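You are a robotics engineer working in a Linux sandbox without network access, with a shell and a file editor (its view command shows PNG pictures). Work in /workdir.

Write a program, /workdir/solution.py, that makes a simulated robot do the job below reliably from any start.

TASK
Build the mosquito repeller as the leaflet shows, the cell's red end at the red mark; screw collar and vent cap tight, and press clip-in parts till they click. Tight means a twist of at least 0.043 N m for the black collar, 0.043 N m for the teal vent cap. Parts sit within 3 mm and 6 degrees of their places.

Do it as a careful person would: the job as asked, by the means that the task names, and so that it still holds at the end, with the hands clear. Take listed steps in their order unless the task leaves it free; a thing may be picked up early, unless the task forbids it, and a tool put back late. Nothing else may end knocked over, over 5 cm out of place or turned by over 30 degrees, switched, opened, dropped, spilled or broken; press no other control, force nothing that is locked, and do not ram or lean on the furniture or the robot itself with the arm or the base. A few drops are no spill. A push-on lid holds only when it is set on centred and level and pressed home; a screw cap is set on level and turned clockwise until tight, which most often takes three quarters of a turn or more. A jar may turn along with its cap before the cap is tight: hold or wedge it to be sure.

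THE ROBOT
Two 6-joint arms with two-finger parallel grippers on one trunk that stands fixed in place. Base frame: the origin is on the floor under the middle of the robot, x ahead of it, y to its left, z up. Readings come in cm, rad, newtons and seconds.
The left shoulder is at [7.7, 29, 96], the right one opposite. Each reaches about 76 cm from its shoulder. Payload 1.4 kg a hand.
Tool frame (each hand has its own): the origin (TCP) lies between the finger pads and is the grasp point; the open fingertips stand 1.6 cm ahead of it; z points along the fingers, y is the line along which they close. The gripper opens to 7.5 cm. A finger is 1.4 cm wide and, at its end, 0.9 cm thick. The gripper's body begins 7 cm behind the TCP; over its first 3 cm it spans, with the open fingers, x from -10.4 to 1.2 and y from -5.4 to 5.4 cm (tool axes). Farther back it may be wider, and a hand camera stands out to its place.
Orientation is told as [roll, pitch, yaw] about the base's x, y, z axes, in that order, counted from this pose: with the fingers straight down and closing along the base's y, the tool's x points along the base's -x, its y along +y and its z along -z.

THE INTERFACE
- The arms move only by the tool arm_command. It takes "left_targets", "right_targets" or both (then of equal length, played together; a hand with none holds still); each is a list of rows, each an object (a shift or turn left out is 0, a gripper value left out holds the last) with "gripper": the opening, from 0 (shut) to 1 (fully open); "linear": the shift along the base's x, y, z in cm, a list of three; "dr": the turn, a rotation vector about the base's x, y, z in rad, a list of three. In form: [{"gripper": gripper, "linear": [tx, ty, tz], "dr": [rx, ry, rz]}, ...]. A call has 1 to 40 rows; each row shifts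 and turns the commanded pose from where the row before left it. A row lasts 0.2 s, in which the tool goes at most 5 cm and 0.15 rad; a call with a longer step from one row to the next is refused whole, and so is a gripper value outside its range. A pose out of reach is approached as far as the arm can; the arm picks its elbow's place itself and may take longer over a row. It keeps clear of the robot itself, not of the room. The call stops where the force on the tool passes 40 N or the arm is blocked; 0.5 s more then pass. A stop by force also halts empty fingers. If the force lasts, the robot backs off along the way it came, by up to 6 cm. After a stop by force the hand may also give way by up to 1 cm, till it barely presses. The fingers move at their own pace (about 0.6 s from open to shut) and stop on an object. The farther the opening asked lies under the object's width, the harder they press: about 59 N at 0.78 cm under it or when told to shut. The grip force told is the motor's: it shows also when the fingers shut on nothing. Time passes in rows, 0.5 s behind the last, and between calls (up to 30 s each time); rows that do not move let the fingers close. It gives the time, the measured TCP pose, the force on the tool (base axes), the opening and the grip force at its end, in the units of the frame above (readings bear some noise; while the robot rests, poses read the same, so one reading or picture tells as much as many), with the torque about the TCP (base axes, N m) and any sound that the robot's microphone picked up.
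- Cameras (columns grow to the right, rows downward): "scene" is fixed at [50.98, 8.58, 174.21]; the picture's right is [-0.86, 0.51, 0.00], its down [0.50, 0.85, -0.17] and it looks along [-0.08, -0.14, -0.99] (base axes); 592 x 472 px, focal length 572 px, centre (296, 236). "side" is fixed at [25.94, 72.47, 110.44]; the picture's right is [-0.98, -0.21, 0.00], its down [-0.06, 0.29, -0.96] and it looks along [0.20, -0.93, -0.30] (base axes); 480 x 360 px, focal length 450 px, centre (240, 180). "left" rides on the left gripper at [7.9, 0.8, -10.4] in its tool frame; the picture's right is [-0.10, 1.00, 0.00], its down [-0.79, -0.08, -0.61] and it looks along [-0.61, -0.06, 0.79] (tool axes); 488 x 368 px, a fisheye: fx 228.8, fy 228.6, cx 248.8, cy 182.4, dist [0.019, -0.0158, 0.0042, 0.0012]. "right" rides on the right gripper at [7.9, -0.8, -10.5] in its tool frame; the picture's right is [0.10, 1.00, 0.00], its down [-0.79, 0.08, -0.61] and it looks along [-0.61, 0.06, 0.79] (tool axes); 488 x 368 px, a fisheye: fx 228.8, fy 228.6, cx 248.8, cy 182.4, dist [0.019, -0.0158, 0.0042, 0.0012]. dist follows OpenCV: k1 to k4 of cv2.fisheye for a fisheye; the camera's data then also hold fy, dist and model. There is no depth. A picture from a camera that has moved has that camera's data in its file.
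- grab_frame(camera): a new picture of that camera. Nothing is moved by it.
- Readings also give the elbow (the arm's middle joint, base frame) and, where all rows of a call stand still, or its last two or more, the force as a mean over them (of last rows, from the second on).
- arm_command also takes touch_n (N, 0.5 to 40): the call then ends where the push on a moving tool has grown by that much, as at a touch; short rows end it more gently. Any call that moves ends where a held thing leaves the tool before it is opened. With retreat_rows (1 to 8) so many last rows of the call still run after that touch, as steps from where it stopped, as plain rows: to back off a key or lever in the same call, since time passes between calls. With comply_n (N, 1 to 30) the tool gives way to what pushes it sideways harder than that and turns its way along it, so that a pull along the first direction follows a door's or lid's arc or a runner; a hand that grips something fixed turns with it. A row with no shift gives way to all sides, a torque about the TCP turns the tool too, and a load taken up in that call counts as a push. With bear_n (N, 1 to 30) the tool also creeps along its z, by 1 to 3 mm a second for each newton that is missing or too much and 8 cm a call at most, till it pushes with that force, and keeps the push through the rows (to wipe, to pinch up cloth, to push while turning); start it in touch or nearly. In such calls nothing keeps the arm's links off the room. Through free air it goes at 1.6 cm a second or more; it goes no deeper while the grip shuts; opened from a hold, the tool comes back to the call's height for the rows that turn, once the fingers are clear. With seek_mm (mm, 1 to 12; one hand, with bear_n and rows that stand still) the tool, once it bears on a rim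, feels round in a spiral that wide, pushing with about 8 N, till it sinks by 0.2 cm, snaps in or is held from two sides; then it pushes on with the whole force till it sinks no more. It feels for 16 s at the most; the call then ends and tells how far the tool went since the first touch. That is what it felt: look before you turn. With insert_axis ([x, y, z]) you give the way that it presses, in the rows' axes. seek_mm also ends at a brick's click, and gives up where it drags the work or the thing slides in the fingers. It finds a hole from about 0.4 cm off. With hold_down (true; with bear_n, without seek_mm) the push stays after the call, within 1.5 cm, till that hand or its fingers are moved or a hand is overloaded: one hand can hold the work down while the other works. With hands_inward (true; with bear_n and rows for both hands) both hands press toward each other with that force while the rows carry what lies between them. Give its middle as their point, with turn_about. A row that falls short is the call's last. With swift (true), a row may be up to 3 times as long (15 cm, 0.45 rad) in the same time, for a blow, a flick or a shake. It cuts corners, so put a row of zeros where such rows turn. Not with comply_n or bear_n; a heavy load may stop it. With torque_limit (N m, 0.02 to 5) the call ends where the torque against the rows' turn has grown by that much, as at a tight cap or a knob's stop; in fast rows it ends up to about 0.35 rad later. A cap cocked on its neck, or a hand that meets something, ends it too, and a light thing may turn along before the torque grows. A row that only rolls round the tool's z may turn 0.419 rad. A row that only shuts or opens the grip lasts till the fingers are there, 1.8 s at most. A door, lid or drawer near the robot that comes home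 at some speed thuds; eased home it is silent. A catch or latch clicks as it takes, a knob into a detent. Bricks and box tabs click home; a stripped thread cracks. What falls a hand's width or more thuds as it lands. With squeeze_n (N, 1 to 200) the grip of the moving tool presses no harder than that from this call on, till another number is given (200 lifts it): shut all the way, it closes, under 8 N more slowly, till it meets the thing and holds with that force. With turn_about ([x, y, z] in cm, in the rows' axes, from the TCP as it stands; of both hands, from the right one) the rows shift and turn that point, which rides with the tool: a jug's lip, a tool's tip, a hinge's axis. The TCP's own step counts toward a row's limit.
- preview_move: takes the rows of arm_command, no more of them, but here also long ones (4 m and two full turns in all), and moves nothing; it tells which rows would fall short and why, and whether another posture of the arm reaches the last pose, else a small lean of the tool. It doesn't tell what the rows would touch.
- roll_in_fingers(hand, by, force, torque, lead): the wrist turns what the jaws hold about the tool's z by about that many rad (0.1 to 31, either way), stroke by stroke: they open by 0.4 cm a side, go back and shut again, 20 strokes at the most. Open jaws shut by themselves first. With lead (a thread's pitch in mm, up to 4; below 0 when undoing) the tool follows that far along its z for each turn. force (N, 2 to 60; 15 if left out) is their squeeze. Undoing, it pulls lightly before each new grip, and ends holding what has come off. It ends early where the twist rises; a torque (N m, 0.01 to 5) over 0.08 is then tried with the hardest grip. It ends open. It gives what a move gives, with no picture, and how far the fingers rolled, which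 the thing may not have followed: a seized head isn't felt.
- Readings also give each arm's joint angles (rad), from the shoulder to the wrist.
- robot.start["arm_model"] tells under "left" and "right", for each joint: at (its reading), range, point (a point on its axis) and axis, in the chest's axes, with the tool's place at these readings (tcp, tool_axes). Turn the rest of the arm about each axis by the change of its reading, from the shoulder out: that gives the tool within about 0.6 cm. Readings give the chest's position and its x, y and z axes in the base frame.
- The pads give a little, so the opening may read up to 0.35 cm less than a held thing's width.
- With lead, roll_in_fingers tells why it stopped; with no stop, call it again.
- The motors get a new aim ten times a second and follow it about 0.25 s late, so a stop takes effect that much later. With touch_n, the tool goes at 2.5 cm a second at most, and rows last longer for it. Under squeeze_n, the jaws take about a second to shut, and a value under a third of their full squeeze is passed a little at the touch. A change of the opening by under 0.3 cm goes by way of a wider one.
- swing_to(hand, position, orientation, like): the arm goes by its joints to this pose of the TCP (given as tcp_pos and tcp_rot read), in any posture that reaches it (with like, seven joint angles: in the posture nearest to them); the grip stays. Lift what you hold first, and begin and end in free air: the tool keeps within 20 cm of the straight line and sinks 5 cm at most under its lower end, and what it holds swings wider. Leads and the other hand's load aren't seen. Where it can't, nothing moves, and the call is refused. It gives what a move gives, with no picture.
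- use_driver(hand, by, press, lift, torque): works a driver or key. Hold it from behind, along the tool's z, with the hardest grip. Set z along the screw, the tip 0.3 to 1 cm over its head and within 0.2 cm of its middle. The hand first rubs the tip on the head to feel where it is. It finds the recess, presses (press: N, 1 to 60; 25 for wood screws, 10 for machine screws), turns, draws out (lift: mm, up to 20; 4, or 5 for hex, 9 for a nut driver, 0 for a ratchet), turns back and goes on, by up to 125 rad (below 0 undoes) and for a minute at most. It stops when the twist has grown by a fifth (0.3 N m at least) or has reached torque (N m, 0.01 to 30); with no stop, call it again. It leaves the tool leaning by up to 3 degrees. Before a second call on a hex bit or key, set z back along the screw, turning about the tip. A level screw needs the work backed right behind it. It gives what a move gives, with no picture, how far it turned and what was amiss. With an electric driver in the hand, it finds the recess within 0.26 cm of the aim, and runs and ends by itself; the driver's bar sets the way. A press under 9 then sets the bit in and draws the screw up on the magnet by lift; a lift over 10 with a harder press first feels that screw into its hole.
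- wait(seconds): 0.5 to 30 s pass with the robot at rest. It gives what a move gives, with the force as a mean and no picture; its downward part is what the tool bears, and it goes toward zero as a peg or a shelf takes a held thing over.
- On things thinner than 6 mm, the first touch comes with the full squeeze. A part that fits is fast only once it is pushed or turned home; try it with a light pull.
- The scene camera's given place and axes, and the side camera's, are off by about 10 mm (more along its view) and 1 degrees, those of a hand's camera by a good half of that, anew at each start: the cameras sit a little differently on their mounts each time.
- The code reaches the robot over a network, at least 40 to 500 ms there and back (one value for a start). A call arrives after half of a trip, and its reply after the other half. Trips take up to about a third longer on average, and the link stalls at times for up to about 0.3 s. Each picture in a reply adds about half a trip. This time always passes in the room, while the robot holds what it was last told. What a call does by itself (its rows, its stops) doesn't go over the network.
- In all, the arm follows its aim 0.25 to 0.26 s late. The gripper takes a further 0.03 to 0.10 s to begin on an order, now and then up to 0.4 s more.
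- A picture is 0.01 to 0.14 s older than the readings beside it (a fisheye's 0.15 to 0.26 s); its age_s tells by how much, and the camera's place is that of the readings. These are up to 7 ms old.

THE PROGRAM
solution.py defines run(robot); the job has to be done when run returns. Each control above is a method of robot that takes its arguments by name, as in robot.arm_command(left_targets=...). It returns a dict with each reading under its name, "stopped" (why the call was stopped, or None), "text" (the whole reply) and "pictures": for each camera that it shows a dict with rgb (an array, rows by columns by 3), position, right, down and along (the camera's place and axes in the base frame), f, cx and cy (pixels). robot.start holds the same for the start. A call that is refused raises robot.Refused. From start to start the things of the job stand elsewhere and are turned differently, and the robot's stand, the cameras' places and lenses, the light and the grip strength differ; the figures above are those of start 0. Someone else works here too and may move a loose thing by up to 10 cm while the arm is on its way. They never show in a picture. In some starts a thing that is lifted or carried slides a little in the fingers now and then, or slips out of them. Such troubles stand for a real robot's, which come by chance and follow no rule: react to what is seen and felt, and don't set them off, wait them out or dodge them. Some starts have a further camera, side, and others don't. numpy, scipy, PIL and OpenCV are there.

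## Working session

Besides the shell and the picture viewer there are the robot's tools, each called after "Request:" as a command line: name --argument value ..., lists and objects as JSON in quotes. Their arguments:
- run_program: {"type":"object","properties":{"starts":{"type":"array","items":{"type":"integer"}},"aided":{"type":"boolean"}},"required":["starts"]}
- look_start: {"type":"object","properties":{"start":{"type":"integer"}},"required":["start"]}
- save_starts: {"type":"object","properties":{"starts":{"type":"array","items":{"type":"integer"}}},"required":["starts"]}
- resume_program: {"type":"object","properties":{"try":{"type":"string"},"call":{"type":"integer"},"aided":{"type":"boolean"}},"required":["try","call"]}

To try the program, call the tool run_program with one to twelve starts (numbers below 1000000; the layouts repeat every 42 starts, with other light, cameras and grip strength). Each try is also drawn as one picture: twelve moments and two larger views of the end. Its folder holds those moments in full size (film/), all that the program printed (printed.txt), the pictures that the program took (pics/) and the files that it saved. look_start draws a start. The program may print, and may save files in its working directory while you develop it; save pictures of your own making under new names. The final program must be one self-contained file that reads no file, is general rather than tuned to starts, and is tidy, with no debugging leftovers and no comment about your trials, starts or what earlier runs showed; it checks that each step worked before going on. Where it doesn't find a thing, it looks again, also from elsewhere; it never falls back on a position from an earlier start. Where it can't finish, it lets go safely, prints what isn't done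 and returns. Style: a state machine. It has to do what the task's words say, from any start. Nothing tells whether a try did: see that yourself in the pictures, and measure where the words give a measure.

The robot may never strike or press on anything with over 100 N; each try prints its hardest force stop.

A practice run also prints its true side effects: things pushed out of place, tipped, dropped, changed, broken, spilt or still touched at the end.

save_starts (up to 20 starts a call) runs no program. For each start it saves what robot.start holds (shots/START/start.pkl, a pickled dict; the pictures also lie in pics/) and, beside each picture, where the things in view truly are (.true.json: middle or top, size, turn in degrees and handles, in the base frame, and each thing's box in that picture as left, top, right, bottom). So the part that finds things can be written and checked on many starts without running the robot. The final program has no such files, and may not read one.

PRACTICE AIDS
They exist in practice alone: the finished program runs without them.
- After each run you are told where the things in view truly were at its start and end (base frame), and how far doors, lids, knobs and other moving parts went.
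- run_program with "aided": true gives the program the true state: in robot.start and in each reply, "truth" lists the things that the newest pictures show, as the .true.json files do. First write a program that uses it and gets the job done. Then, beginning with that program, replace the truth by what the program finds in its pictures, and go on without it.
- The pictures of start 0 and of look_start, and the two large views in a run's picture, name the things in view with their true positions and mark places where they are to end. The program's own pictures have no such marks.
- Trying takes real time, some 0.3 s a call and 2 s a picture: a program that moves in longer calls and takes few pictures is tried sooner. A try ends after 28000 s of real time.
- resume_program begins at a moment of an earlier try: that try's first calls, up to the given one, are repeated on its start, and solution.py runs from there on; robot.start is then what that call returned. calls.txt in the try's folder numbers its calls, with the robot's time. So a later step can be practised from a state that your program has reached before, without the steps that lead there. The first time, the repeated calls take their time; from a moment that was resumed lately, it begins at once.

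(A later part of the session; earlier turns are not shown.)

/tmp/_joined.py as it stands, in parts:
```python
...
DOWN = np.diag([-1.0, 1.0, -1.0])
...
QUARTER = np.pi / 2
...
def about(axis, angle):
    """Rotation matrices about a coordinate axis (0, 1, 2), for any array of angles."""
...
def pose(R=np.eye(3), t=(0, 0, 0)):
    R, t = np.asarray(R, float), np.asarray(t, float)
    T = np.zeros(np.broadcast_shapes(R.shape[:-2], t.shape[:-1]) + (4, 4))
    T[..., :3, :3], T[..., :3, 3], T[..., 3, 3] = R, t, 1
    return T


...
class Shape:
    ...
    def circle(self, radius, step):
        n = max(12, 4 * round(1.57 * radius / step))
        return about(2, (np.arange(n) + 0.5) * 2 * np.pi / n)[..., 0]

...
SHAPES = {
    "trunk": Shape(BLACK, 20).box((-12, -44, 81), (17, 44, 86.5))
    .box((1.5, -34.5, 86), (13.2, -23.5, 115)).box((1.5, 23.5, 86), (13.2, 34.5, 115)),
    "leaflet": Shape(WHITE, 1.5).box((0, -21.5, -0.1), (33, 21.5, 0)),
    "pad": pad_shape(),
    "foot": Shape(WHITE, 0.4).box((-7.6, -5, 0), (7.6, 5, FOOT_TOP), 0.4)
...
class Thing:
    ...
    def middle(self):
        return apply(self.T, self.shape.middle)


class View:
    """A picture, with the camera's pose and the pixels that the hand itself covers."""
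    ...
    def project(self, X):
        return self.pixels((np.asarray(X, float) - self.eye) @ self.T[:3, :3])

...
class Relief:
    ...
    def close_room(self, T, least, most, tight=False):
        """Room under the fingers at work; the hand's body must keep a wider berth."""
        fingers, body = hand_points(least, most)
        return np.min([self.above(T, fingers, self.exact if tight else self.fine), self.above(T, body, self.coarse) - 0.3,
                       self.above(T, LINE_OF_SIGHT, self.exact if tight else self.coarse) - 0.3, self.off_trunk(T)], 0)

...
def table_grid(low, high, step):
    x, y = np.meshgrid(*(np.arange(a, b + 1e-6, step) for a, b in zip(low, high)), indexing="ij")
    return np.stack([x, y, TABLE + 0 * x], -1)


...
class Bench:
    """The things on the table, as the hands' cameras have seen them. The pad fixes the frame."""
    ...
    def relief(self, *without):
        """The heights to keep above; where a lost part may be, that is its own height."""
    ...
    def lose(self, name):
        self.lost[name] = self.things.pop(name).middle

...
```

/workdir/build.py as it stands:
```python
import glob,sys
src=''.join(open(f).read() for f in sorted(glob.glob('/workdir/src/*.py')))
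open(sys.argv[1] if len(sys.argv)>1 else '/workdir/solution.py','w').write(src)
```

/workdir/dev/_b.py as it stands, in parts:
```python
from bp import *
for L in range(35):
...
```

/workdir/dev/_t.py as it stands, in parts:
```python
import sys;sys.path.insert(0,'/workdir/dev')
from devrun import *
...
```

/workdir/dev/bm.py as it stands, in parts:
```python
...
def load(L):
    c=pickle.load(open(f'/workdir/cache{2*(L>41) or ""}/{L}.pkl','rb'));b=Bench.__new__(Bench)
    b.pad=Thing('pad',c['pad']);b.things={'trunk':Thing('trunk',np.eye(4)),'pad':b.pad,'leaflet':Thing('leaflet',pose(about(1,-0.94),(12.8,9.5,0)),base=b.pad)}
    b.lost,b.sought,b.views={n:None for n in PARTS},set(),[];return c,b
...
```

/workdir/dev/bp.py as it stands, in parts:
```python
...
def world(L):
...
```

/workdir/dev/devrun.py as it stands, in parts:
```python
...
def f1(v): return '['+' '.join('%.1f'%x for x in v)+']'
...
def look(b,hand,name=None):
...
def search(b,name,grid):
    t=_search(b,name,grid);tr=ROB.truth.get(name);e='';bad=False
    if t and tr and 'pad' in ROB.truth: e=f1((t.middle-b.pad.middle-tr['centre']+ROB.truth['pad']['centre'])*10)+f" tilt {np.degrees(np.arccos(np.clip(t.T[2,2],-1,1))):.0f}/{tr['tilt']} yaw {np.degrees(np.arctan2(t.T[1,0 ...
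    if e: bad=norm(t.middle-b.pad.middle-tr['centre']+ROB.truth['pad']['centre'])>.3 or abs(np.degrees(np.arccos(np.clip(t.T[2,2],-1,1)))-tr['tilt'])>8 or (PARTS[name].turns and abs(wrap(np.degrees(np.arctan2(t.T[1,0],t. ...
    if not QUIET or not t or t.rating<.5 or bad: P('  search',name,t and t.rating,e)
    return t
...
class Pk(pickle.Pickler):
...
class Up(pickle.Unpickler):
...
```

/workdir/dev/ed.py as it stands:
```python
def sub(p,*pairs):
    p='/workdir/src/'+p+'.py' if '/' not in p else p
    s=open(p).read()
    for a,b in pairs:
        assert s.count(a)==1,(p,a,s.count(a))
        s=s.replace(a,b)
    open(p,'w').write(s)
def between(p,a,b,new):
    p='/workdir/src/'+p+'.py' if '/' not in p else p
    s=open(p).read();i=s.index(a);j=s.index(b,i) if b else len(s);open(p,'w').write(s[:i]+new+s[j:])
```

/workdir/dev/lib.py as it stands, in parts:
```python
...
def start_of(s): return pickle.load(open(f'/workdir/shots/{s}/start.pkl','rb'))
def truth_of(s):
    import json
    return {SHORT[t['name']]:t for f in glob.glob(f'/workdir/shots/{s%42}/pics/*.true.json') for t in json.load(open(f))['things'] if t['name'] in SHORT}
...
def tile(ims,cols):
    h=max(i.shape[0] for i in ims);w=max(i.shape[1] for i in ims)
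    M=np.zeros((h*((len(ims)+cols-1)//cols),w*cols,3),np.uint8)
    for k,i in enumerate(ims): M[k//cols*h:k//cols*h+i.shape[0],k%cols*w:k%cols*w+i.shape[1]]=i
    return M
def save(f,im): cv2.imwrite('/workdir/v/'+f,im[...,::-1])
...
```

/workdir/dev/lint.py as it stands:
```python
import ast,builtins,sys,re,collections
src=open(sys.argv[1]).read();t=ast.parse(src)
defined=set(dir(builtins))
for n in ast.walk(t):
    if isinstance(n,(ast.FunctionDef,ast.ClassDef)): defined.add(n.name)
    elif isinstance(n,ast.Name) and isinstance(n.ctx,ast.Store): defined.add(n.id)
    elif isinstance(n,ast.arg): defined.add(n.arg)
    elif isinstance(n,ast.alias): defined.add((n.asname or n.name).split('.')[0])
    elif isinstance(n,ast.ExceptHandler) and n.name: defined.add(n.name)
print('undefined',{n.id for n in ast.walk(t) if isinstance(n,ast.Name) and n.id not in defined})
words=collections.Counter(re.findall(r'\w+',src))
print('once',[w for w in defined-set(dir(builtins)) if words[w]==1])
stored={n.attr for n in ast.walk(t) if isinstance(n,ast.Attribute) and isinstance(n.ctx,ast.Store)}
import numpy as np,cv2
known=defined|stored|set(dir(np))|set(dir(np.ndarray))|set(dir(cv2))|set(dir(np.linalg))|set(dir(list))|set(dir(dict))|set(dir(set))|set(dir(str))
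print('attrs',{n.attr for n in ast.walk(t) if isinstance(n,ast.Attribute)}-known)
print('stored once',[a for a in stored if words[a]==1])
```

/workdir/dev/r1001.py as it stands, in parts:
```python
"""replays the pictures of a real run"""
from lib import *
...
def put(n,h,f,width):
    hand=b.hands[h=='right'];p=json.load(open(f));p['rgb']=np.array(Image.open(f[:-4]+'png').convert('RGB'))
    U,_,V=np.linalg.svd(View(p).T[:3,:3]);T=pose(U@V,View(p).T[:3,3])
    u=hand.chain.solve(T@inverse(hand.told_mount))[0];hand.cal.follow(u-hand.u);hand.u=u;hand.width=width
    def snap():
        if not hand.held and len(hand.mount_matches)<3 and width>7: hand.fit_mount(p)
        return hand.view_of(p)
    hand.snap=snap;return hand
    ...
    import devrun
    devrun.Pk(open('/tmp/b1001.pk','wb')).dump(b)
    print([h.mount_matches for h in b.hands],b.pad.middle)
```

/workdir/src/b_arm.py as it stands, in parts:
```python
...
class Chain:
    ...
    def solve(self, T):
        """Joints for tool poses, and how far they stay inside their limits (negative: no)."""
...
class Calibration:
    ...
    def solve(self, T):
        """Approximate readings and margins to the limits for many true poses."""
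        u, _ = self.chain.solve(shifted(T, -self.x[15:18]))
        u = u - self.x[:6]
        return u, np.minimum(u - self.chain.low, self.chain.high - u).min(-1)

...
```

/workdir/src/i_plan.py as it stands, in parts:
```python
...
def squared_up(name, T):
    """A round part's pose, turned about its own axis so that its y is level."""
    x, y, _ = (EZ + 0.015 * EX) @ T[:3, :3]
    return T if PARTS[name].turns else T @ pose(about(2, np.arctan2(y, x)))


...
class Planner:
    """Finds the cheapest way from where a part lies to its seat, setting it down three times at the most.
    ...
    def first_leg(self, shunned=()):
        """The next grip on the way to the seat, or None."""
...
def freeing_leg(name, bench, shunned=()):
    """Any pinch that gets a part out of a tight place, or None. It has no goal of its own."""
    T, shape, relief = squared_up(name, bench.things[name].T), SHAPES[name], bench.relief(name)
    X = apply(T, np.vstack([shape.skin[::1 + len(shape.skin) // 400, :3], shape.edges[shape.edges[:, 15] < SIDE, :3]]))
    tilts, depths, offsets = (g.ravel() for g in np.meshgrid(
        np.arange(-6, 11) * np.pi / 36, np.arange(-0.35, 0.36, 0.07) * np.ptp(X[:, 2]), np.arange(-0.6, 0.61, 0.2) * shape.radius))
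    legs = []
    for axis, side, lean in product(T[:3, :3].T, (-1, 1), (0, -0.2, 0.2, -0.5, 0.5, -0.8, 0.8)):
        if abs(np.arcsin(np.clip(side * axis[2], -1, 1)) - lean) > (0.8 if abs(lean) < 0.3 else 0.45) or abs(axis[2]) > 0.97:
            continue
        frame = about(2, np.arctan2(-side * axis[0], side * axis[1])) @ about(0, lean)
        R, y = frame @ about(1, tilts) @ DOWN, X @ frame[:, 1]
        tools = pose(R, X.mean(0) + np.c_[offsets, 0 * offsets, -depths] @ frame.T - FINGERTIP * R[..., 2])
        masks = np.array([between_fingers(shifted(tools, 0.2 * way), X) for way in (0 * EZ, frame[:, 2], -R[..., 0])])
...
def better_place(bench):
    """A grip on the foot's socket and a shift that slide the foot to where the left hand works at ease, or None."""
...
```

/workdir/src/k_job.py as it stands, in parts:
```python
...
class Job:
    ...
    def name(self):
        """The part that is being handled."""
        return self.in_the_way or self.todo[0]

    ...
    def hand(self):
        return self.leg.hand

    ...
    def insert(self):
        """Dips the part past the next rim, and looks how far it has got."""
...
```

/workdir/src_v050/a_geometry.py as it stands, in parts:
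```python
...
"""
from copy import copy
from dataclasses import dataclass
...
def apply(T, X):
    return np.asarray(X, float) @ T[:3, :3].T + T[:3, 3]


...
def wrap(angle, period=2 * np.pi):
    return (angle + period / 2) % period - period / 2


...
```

```bash
cd /workdir/dev; export OMP_NUM_THREADS=1; sed -i 's/^from copy import copy/from contextlib import suppress\nfrom copy import copy/' ../src/a_geometry.py
cat > /tmp/edge.py <<'E'
import sys;sys.path.insert(0,'/workdir/dev')
from lib import *
ims=[]
for L in (0,3,9,14,20,27,33,35,41):
    v=View(start_of(L)['pictures']['scene']);p=truth_of(L)['pad']['centre'];im=v.image.astype(np.uint8).copy()
    for y in range(-50,50,3): cv2.circle(im,tuple(v.project(np.array([p[0]-14.5,p[1]+y,75])).astype(int)),2,(255,0,255),-1)
    cv2.putText(im,f'{L} {p}',(5,20),0,.6,(255,255,0),2);ims.append(im)
save('a.png',tile(ims,3))
E
python3 /tmp/edge.py
cat > cp.py <<'E'
from bp import *
orig=Planner.rolling_risk
for L in list(range(42))[int(sys.argv[1])::2]:
    try: b,tr=world(L) if os.path.exists(f'/workdir/cache/w{L}.pk') else (None,None)
    except Exception as e: print(L,'x');continue
    if not b: continue
    leg=better_place(b)
    if leg: b.things['foot'].T=leg.goals
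    o=[]
    for f in (lambda s,spots,l,a:0*l,orig):
        Planner.rolling_risk=f;p=Planner('cell',b);leg=p.first_leg()
        if not leg or leg.final: o.append('final' if leg else 'NONE');continue
        T=leg.goals[0];m=apply(T,SHAPES['cell'].middle);r=orig(p,m[None],np.array([m[2]-.9]),T[:3,2])[0]
        o.append('%s c%.1f at %s z%.1f yaw %.0f risk %.1f'%(leg.hand.name[0],leg.cost,f1(m[:2]-b.pad.middle[:2]),m[2],wrap(np.degrees(np.arctan2(T[1,2],T[0,2])),180),r))
    print(L,' | '.join(o),flush=True)
E
sed -i 's/^from bp import \*/from bp import *\nf1=D.f1/' cp.py; (timeout 200 python3 cp.py 0 > /tmp/cp0 2>&1 & timeout 200 python3 cp.py 1 > /tmp/cp1 2>&1; wait); cat /tmp/cp0 /tmp/cp1
```

```text
0 r c6.0 at [-6.0 19.0] z75.9 yaw 45 risk 0.2 | r c6.1 at [-6.0 19.0] z75.9 yaw 22 risk 0.0
2 r c5.4 at [-2.0 7.0] z77.3 yaw -67 risk 0.1 | r c5.9 at [0.0 5.0] z77.3 yaw -45 risk 0.0
4 r c5.4 at [-10.0 19.0] z75.9 yaw 45 risk 0.8 | r c5.5 at [-10.0 18.0] z75.9 yaw 0 risk 0.0
6 r c5.4 at [1.0 10.0] z77.3 yaw 45 risk 0.0 | r c5.4 at [1.0 10.0] z77.3 yaw 45 risk 0.0
8 r c5.1 at [-4.0 -6.0] z77.3 yaw 45 risk 0.0 | r c5.1 at [-4.0 -6.0] z77.3 yaw 45 risk 0.0
10 r c8.8 at [-7.0 7.0] z77.3 yaw 45 risk 0.3 | r c9.1 at [-7.0 7.0] z77.3 yaw 45 risk 0.3
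12 final | final
14 r c5.3 at [-9.0 9.0] z77.3 yaw -90 risk 2.0 | r c5.8 at [-7.0 9.0] z77.3 yaw 45 risk 0.3
16 r c9.1 at [-2.0 9.0] z77.3 yaw -45 risk 0.0 | r c7.0 at [-3.0 10.0] z77.3 yaw 68 risk 0.2
18 r c5.3 at [-8.0 10.0] z77.3 yaw 68 risk 1.7 | r c5.6 at [-5.0 24.0] z75.9 yaw -45 risk 0.1
20 r c5.2 at [-7.0 9.0] z77.3 yaw 45 risk 0.3 | r c5.4 at [1.0 19.0] z75.9 yaw 68 risk 0.0
22 r c5.7 at [-4.0 5.0] z77.3 yaw -23 risk 0.0 | r c5.7 at [-4.0 5.0] z77.3 yaw -23 risk 0.0
24 r c5.3 at [-7.0 11.0] z77.3 yaw -23 risk 0.8 | r c5.3 at [-6.0 6.0] z77.3 yaw 22 risk 0.0
26 r c6.0 at [-9.0 19.0] z75.9 yaw 0 risk 0.0 | r c6.0 at [-9.0 19.0] z75.9 yaw 0 risk 0.0
28 r c7.1 at [-3.0 24.0] z75.9 yaw 45 risk 0.0 | r c7.1 at [-3.0 24.0] z75.9 yaw 45 risk 0.0
30 r c5.3 at [1.0 9.0] z77.3 yaw -23 risk 0.0 | r c5.3 at [1.0 9.0] z77.3 yaw -23 risk 0.0
32 r c5.5 at [-10.0 19.0] z75.9 yaw 45 risk 0.8 | r c5.7 at [-4.0 24.0] z75.9 yaw 45 risk 0.0
34 r c5.3 at [-4.0 4.0] z77.3 yaw -45 risk 0.0 | r c5.3 at [-4.0 4.0] z77.3 yaw -45 risk 0.0
1 r c6.8 at [5.0 24.0] z75.9 yaw -90 risk 0.0 | r c6.8 at [5.0 24.0] z75.9 yaw -90 risk 0.0
3 r c6.2 at [-8.0 10.0] z77.3 yaw 68 risk 1.7 | r c7.0 at [-7.0 10.0] z77.3 yaw 68 risk 0.8
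5 r c5.2 at [-1.0 10.0] z77.3 yaw -45 risk 0.0 | r c5.2 at [-1.0 10.0] z77.3 yaw -45 risk 0.0
7 r c5.5 at [-8.0 20.0] z75.9 yaw -45 risk 0.5 | r c5.5 at [-3.0 19.0] z75.9 yaw 45 risk 0.0
9 r c5.3 at [-5.0 1.0] z77.3 yaw 45 risk 0.1 | r c5.4 at [-4.0 8.0] z77.3 yaw 45 risk 0.0
11 r c5.3 at [4.0 8.0] z77.3 yaw 22 risk 0.0 | r c5.3 at [4.0 8.0] z77.3 yaw 22 risk 0.0
13 r c5.3 at [-3.0 10.0] z77.3 yaw -45 risk 0.0 | r c5.3 at [-3.0 10.0] z77.3 yaw -45 risk 0.0
15 r c5.7 at [-5.0 8.0] z77.3 yaw -90 risk 0.6 | r c6.0 at [0.0 10.0] z77.3 yaw 45 risk 0.0
17 r c6.7 at [-4.0 22.0] z75.9 yaw 0 risk 0.0 | r c6.7 at [-4.0 22.0] z75.9 yaw 0 risk 0.0
19 r c5.2 at [-10.0 19.0] z75.9 yaw 45 risk 0.8 | final
21 r c7.4 at [5.0 19.0] z75.9 yaw 68 risk 0.0 | r c7.4 at [5.0 19.0] z75.9 yaw 68 risk 0.0
23 final | r c5.3 at [-6.0 10.0] z77.3 yaw 22 risk 0.0
25 r c6.5 at [-8.0 0.0] z77.3 yaw 68 risk 1.7 | r c7.4 at [-4.0 -1.0] z77.3 yaw 68 risk 0.3
27 r c5.9 at [-2.0 24.0] z75.9 yaw 68 risk 0.1 | r c5.9 at [-2.0 24.0] z75.9 yaw 45 risk 0.0
29 r c5.5 at [-3.0 24.0] z75.9 yaw 45 risk 0.0 | r c5.5 at [-3.0 24.0] z75.9 yaw 45 risk 0.0
31 r c5.1 at [-4.0 -6.0] z77.3 yaw 45 risk 0.0 | r c5.1 at [-4.0 -6.0] z77.3 yaw 45 risk 0.0
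33 r c5.5 at [-10.0 19.0] z75.9 yaw 45 risk 0.8 | r c5.5 at [-5.0 19.0] z75.9 yaw 45 risk 0.1
```

View /workdir/v/a.png

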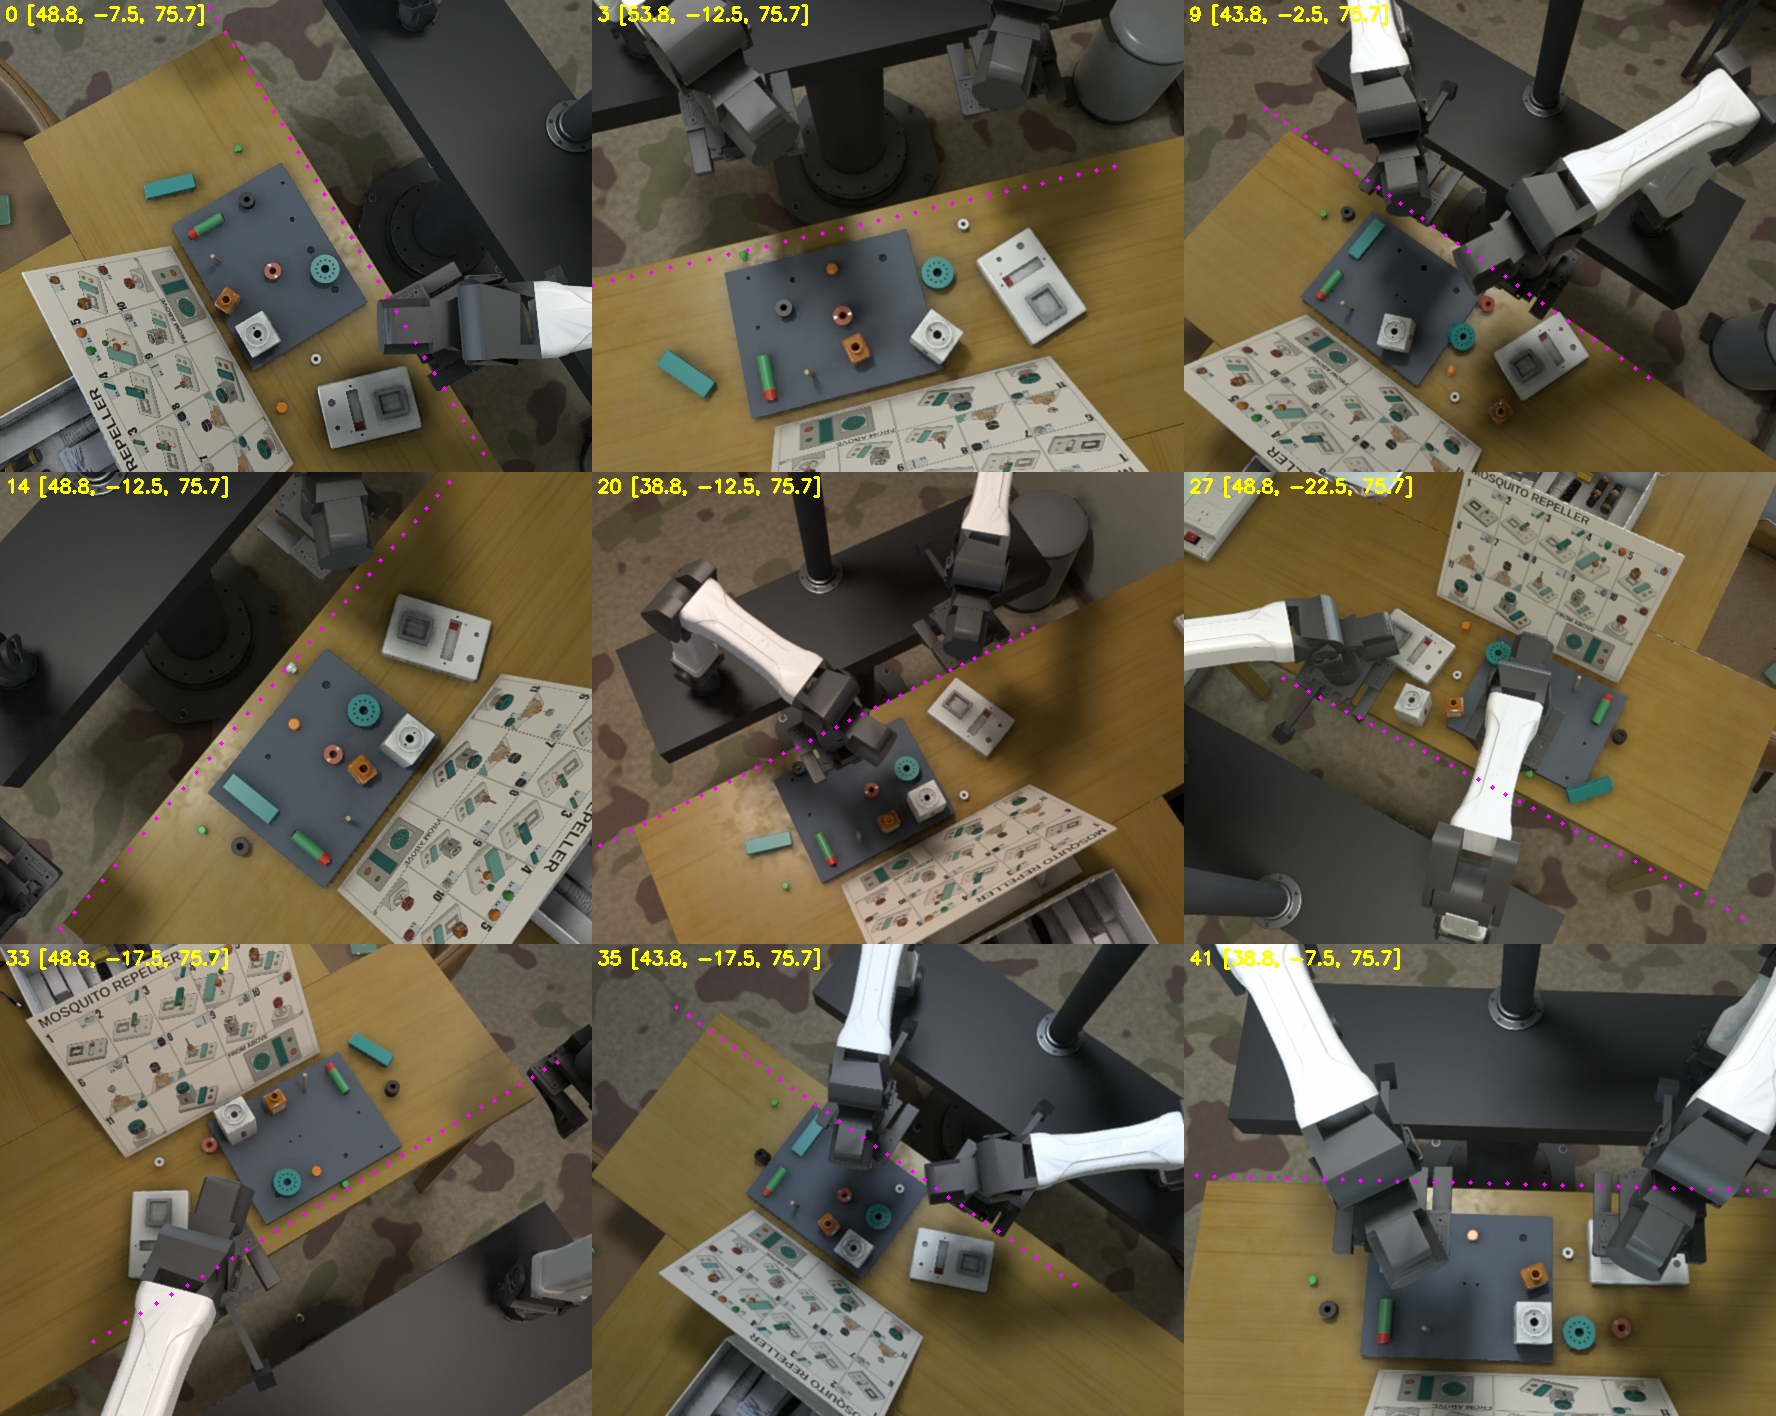

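```bash
cd /workdir/dev; export OMP_NUM_THREADS=1; cat > r1001c.py <<'E'
from r1001 import *
import devrun as D
Bench.look=D._look;Bench.search=D._search
b2=D.Up(open('/tmp/b1001.pk','rb')).load();b.__dict__=b2.__dict__
b.lose('wick')
for n,h,f in pics:
    if 1117<=n<=1133 or n in(1176,1179,1184,1187): b.look(put(n,h,f,7.5))
t=b.search('wick',table_grid((52,9),(59,16),.3));print(t.rating,t.middle,t.T[:3,2],apply(t.T,[[0,0,0],[0,0,8.5]]))
print(apply(b.things['leaflet'].T,SHAPES['leaflet'].corners))
for h in b.hands: h.snap=None;h.robot=None
b.views=[];D.Pk(open('/tmp/b1001c.pk','wb')).dump(b)
print(Planner('wick',b,bold=True).first_leg(),freeing_leg('wick',b))
E
time python3 r1001c.py
```

```text
0.69948158768448 [55.68 12.15 75.34] [-0.29 -0.96 -0.  ] [[56.9  16.22 75.34]
 [54.46  8.08 75.33]]
[[ 55.88 -30.    74.94]
 [ 55.8  -30.    75.  ]
 [ 75.34 -30.   101.59]
 [ 75.26 -30.   101.65]
 [ 55.88  13.    74.94]
 [ 55.8   13.    75.  ]
 [ 75.34  13.   101.59]
 [ 75.26  13.   101.65]]
None None
real	0m15.925s
user	0m15.511s
sys	0m0.364s
```

```bash
cd /workdir/dev; export OMP_NUM_THREADS=1; cat > _e.py <<'E'
from ed import *
sub('i_plan',('np.arange(-0.6, 0.61, 0.2) * shape.radius','np.arange(-0.8, 0.81, 0.2) * shape.radius'))
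E
python3 _e.py; cat > r1001d.py <<'E'
from lib import *
import devrun as D
b=D.Up(open('/tmp/b1001c.pk','rb')).load()
t=time.time();leg=freeing_leg('wick',b);print(time.time()-t,leg and (leg.hand.name,leg.cost,leg.width,squared_up('wick',b.things['wick'].T)@leg.grip))
h=b.hands[0];r=b.relief('wick')
for lean in (0,.2,.35,.5,.8):
  for tilt in (-.5,-.25,0,.3):
    for yaw in (-QUARTER-.29,QUARTER-.29):
      R=about(2,yaw)@about(0,lean*np.sign(yaw))@about(1,tilt)@DOWN;T=pose(R,np.array([56.7,15.5,75.2+.5*lean])-1.6*R[:,2]);print(lean,tilt,'%.1f'%yaw,R[:,2],'reach %.2f room %.2f'%(h.cal.solve(T)[1],r.close_room(T,.7,1.2,True)))
E
python3 r1001d.py
```

```text
2.3905954360961914 None
0 -0.5 -1.9 [-0.14 -0.46 -0.88] reach -0.28 room -1.78
0 -0.5 1.3 [ 0.14  0.46 -0.88] reach -0.28 room -2.55
0 -0.25 -1.9 [-0.07 -0.24 -0.97] reach -0.07 room -2.18
0 -0.25 1.3 [ 0.07  0.24 -0.97] reach -0.04 room -2.73
0 0 -1.9 [ 0.  0. -1.] reach -0.07 room -2.99
0 0 1.3 [ 0.  0. -1.] reach -0.14 room -2.56
0 0.3 -1.9 [ 0.08  0.28 -0.96] reach -0.28 room -3.39
0 0.3 1.3 [-0.08 -0.28 -0.96] reach -0.28 room 0.02
0.2 -0.5 -1.9 [-0.3  -0.41 -0.86] reach -0.28 room -6.20
0.2 -0.5 1.3 [-0.03  0.51 -0.86] reach -0.28 room -5.65
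0.2 -0.25 -1.9 [-0.26 -0.18 -0.95] reach -0.28 room -6.59
0.2 -0.25 1.3 [-0.11  0.29 -0.95] reach -0.28 room -6.21
0.2 0 -1.9 [-0.19  0.06 -0.98] reach -0.28 room -6.60
0.2 0 1.3 [-0.19  0.06 -0.98] reach -0.28 room -6.60
0.2 0.3 -1.9 [-0.1   0.34 -0.94] reach -0.28 room -5.90
0.2 0.3 1.3 [-0.27 -0.23 -0.94] reach -0.28 room -6.09
0.35 -0.5 -1.9 [-0.43 -0.37 -0.82] reach -0.28 room -8.91
0.35 -0.5 1.3 [-0.15  0.55 -0.82] reach -0.28 room -8.59
0.35 -0.25 -1.9 [-0.39 -0.14 -0.91] reach -0.28 room -9.28
0.35 -0.25 1.3 [-0.25  0.33 -0.91] reach -0.28 room -8.92
0.35 0 -1.9 [-0.33  0.1  -0.94] reach -0.28 room -9.29
0.35 0 1.3 [-0.33  0.1  -0.94] reach -0.28 room -9.29
0.35 0.3 -1.9 [-0.23  0.38 -0.9 ] reach -0.28 room -8.41
0.35 0.3 1.3 [-0.4  -0.19 -0.9 ] reach -0.28 room -9.13
0.5 -0.5 -1.9 [-0.54 -0.34 -0.77] reach -0.34 room -11.41
0.5 -0.5 1.3 [-0.27  0.58 -0.77] reach -0.32 room -11.34
0.5 -0.25 -1.9 [-0.52 -0.1  -0.85] reach -0.31 room -11.56
0.5 -0.25 1.3 [-0.37  0.37 -0.85] reach -0.30 room -11.42
0.5 0 -1.9 [-0.46  0.14 -0.88] reach -0.30 room -11.57
0.5 0 1.3 [-0.46  0.14 -0.88] reach -0.30 room -11.57
0.5 0.3 -1.9 [-0.35  0.41 -0.84] reach -0.30 room -10.69
0.5 0.3 1.3 [-0.52 -0.15 -0.84] reach -0.31 room -11.77
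0.8 -0.5 -1.9 [-0.74 -0.28 -0.61] reach -0.56 room -16.71
0.8 -0.5 1.3 [-0.47  0.64 -0.61] reach -0.55 room -18.38
0.8 -0.25 -1.9 [-0.74 -0.04 -0.68] reach -0.54 room -15.88
0.8 -0.25 1.3 [-0.6   0.44 -0.68] reach -0.53 room -17.14
0.8 0 -1.9 [-0.69  0.21 -0.7 ] reach -0.53 room -16.88
0.8 0 1.3 [-0.69  0.21 -0.7 ] reach -0.53 room -16.22
0.8 0.3 -1.9 [-0.57  0.48 -0.67] reach -0.53 room -15.36
0.8 0.3 1.3 [-0.74 -0.09 -0.67] reach -0.53 room -17.17
```

```bash
cd /workdir/dev; export OMP_NUM_THREADS=1; cat > _e.py <<'E'
from ed import *
sub('i_plan',('np.arange(-0.8, 0.81, 0.2) * shape.radius','np.arange(-0.6, 0.61, 0.2) * shape.radius'))
E
python3 _e.py; for f in ../runs/04[0-9]_start*/log.txt ../runs/03[5-9]_start*/log.txt; do awk '/^PICK/{w=($3=="wick")} w&&/^RELEASE/{print $3,$4,$5}' $f; done | awk '{printf "%s ", $3}'; echo
N=3 python3 smoke.py 049_start950 46 set_down 2>&1 | tail -8
cd /workdir; python3 build.py; python3 dev/lint.py solution.py; wc solution.py; diff dev/solution_v050.py solution.py
```

```text
1.4] 2.4] 0.6] 2.3] 0.2] -0.2] -1.1] 0.8] 3.4] 0.3] 0.9] 0.7] 1.4] 0.2] 0.3] -0.7] 0.8] 3.2] 0.4] -0.2] -0.1] 0.0] 0.0] 3.5] 2.2] -3.0] 0.3] 1.4] 0.5] 2.8] 0.2] 1.2] 0.2] -0.4] 35.4] 39.9] 0.3] 54.4] 14.2] 1.8] 3.8] -0.5] 40.8] 1.3] 3.6] 0.2] -1.8] 2.4] 
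  #50 look r NOLOC [0.0 0.0 0.0 0.0 0.0 0.0] held 0.73 [2.3 -0.1 1.4 -0.0 0.5 -0.0]
LOCATE #55
  #59 look l NOLOC [0.0 0.0 0.0 0.0 0.0 0.0]
  #62 look l NOLOC [0.0 0.0 0.0 0.0 0.0 0.0]
  search cell None 
the heater cell is not where it was
RECOVER #62
LOCATE #64
undefined set()
once []
attrs {'default_rng', 'as_euler', 'wait', 'as_matrix', 'setter', 'grab_frame', 'swing_to', 'Refused', 'from_matrix', 'integers', 'arm_command', 'as_rotvec', 'from_euler', 'from_rotvec', 'permutation'}
stored once []
  2610  17233 138598 solution.py
7a8
> from contextlib import suppress
311a313
>                 self.aim, self.commanded = self.u.copy(), self.chain.forward(self.u)
317,320c319,321
<         """A stop shifts the commanded pose; this sets it to where the arm stands."""
<         self.aim = self.u.copy()
<         self.commanded = T = self.chain.forward(self.aim)
<         try:
---
>         """The commanded pose drifts over many rows, and a stop shifts it; this sets it to where the arm stands."""
>         aim, T = self.u.copy(), self.chain.forward(self.u)
>         with suppress(self.robot.Refused):
323,324c324
<         except self.robot.Refused:
<             pass
---
>             self.aim, self.commanded = aim, T
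1527a1528
> TABLE_EDGE = 14.5       # how far the table's near edge is from the pad's middle
1648a1650,1655
>     def rolling_risk(self, spots, levels, axis):
>         """For a round part that lies on some spots: a price if a short roll takes it off the pad, or a longer one off the table."""
>         pad, way = self.bench.pad, cross(axis, EZ) * (len(self.part.widths) == 1)
>         off_pad = (levels > TABLE + 0.1) & ~(over(pad, spots + 4 * way, 0) & over(pad, spots - 4 * way, 0))
>         return 0.8 * off_pad + np.clip(abs(way[0]) - (spots[:, 0] - pad.middle[0] + TABLE_EDGE) / 14, 0, 1) * 2
> 
1666a1674
>                 risk = self.rolling_risk(spots, levels, poses[0, :3, 2])
1668c1676
<                     price = norm(spots[:, :2] - wish, axis=1) + 4 * crowd + 99 * ~free
---
>                     price = norm(spots[:, :2] - wish, axis=1) + 4 * (crowd + risk) + 99 * ~free
1671c1679
<                         found.append((squared_up(self.name, poses[k]), 0.2 * crowd[k] + 0.5 * (rest is not rests[0])))
---
>                         found.append((squared_up(self.name, poses[k]), 0.2 * crowd[k] + risk[k] + 0.5 * (rest is not rests[0])))
2133a2142
>         hand.resync()
2327a2337,2338
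>         if len(self.misses) % 3 == 2:
>             hand.resync()
2385c2396
<         """Lowers a loose part to the bottom."""
---
>         """Lowers a loose part to the bottom. It is let go only if it is deep enough to stay."""
2392c2403
<         if self.offset()[2] > self.ledges[0] - self.part.throat:
---
>         if self.offset()[2] > min(self.ledges[0] - self.part.throat, 3):
```

```bash
cd /workdir/dev; for f in ../runs/04[0-9]_start*/log.txt ../runs/03[5-9]_start*/log.txt; do awk -v F=$f '/^PICK/{w=($3=="wick")} w&&/^RELEASE/&&($5+0>10){print F; print; n=4; next} n>0{print substr($0,1,150); n--}' $f; done
```

```text
../runs/038_start504/log.txt
RELEASE #1185 [2.3 9.1 35.4] r0.4/0.9 err [-15.4 0.3 -5.5] t4 -3.96 -0.76 z6.4-15.0 t6 y-96
  seen wick 1 -0.00 rise 0.42 -2.69 -13.39 z-0.1-0.8 t90 y86
  seen wick 2 -0.20 rise -0.01 -2.69 -13.39 z-0.1-0.8 t90 y86
the wick is not home yet
  search wick 0.44 [-73.6 103.5 -0.5] tilt 90/90 yaw -90/68.0
../runs/038_start505/log.txt
RELEASE #899 [11.7 -15.5 39.9] r0.0/1.0 err [-0.8 -0.1 -0.9] t6 -2.69 -1.26 z6.4-15.0 t6 y-123
  seen wick 1 0.82 rise -0.28 -0.42 5.58 z-0.2-5.1 t121 y-18
PICK #910 shell right stop tilt=0 3.63
PICK #938 shell left final tilt=0 0.32
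PRESS #976 [0.3 0.3 3.5] r1.0/0.9 err [0.1 0.3 -1.6] t2 -3.64 -0.06 z2.8-10.4 t2 y1
../runs/038_start516/log.txt
RELEASE #932 [-21.9 19.8 54.4] r0.3/0.6 err [-22.2 -1.9 -11.7] t7 -3.66 0.26 z9.0-17.4 t15 y-28
  #937 look r NOLOC [0.0 0.0 0.0 0.0 0.0 0.0] wick -0.32 [0.2 -0.2 0.0 0.0 -0.0 -0.0]
  seen wick 1 0.20 rise -0.77 -47.31 -6.92 z-0.1-0.8 t90 y-171
  seen wick 2 -0.13 rise -0.42 -48.10 -7.01 z0.0-0.7 t90 y7
the wick is not home yet
../runs/038_start521/log.txt
RELEASE #613 [14.0 -5.8 14.2] r0.7/0.9 err [8.0 0.5 -6.6] t4 -4.01 0.05 z4.5-13.0 t7 y123
PRESS_HOME #616
PRESS_HOME #628
PRESS_HOME #641
PRESS_HOME #653
../runs/038_start533/log.txt
RELEASE #659 [-23.4 17.8 40.8] r0.4/0.8 err [-0.4 -0.4 -0.4] t6 -5.61 1.41 z6.5-15.0 t3 y-13
  #664 look r NOLOC [0.0 0.0 0.0 0.0 -0.0 -0.0] wick -0.38 [0.3 0.8 0.0 0.0 -0.0 0.1]
  seen wick 1 0.36 rise -1.14 -5.68 -4.81 z1.3-4.4 t106 y4
  seen wick 2 -0.02 rise -0.71 -5.68 -4.81 z1.3-4.4 t106 y4
the wick is not home yet
```

```bash
cd /workdir; cp solution.py dev/solution_v051.py; rm -rf src_v051; cp -r src src_v051
```

```text
(no output)
```

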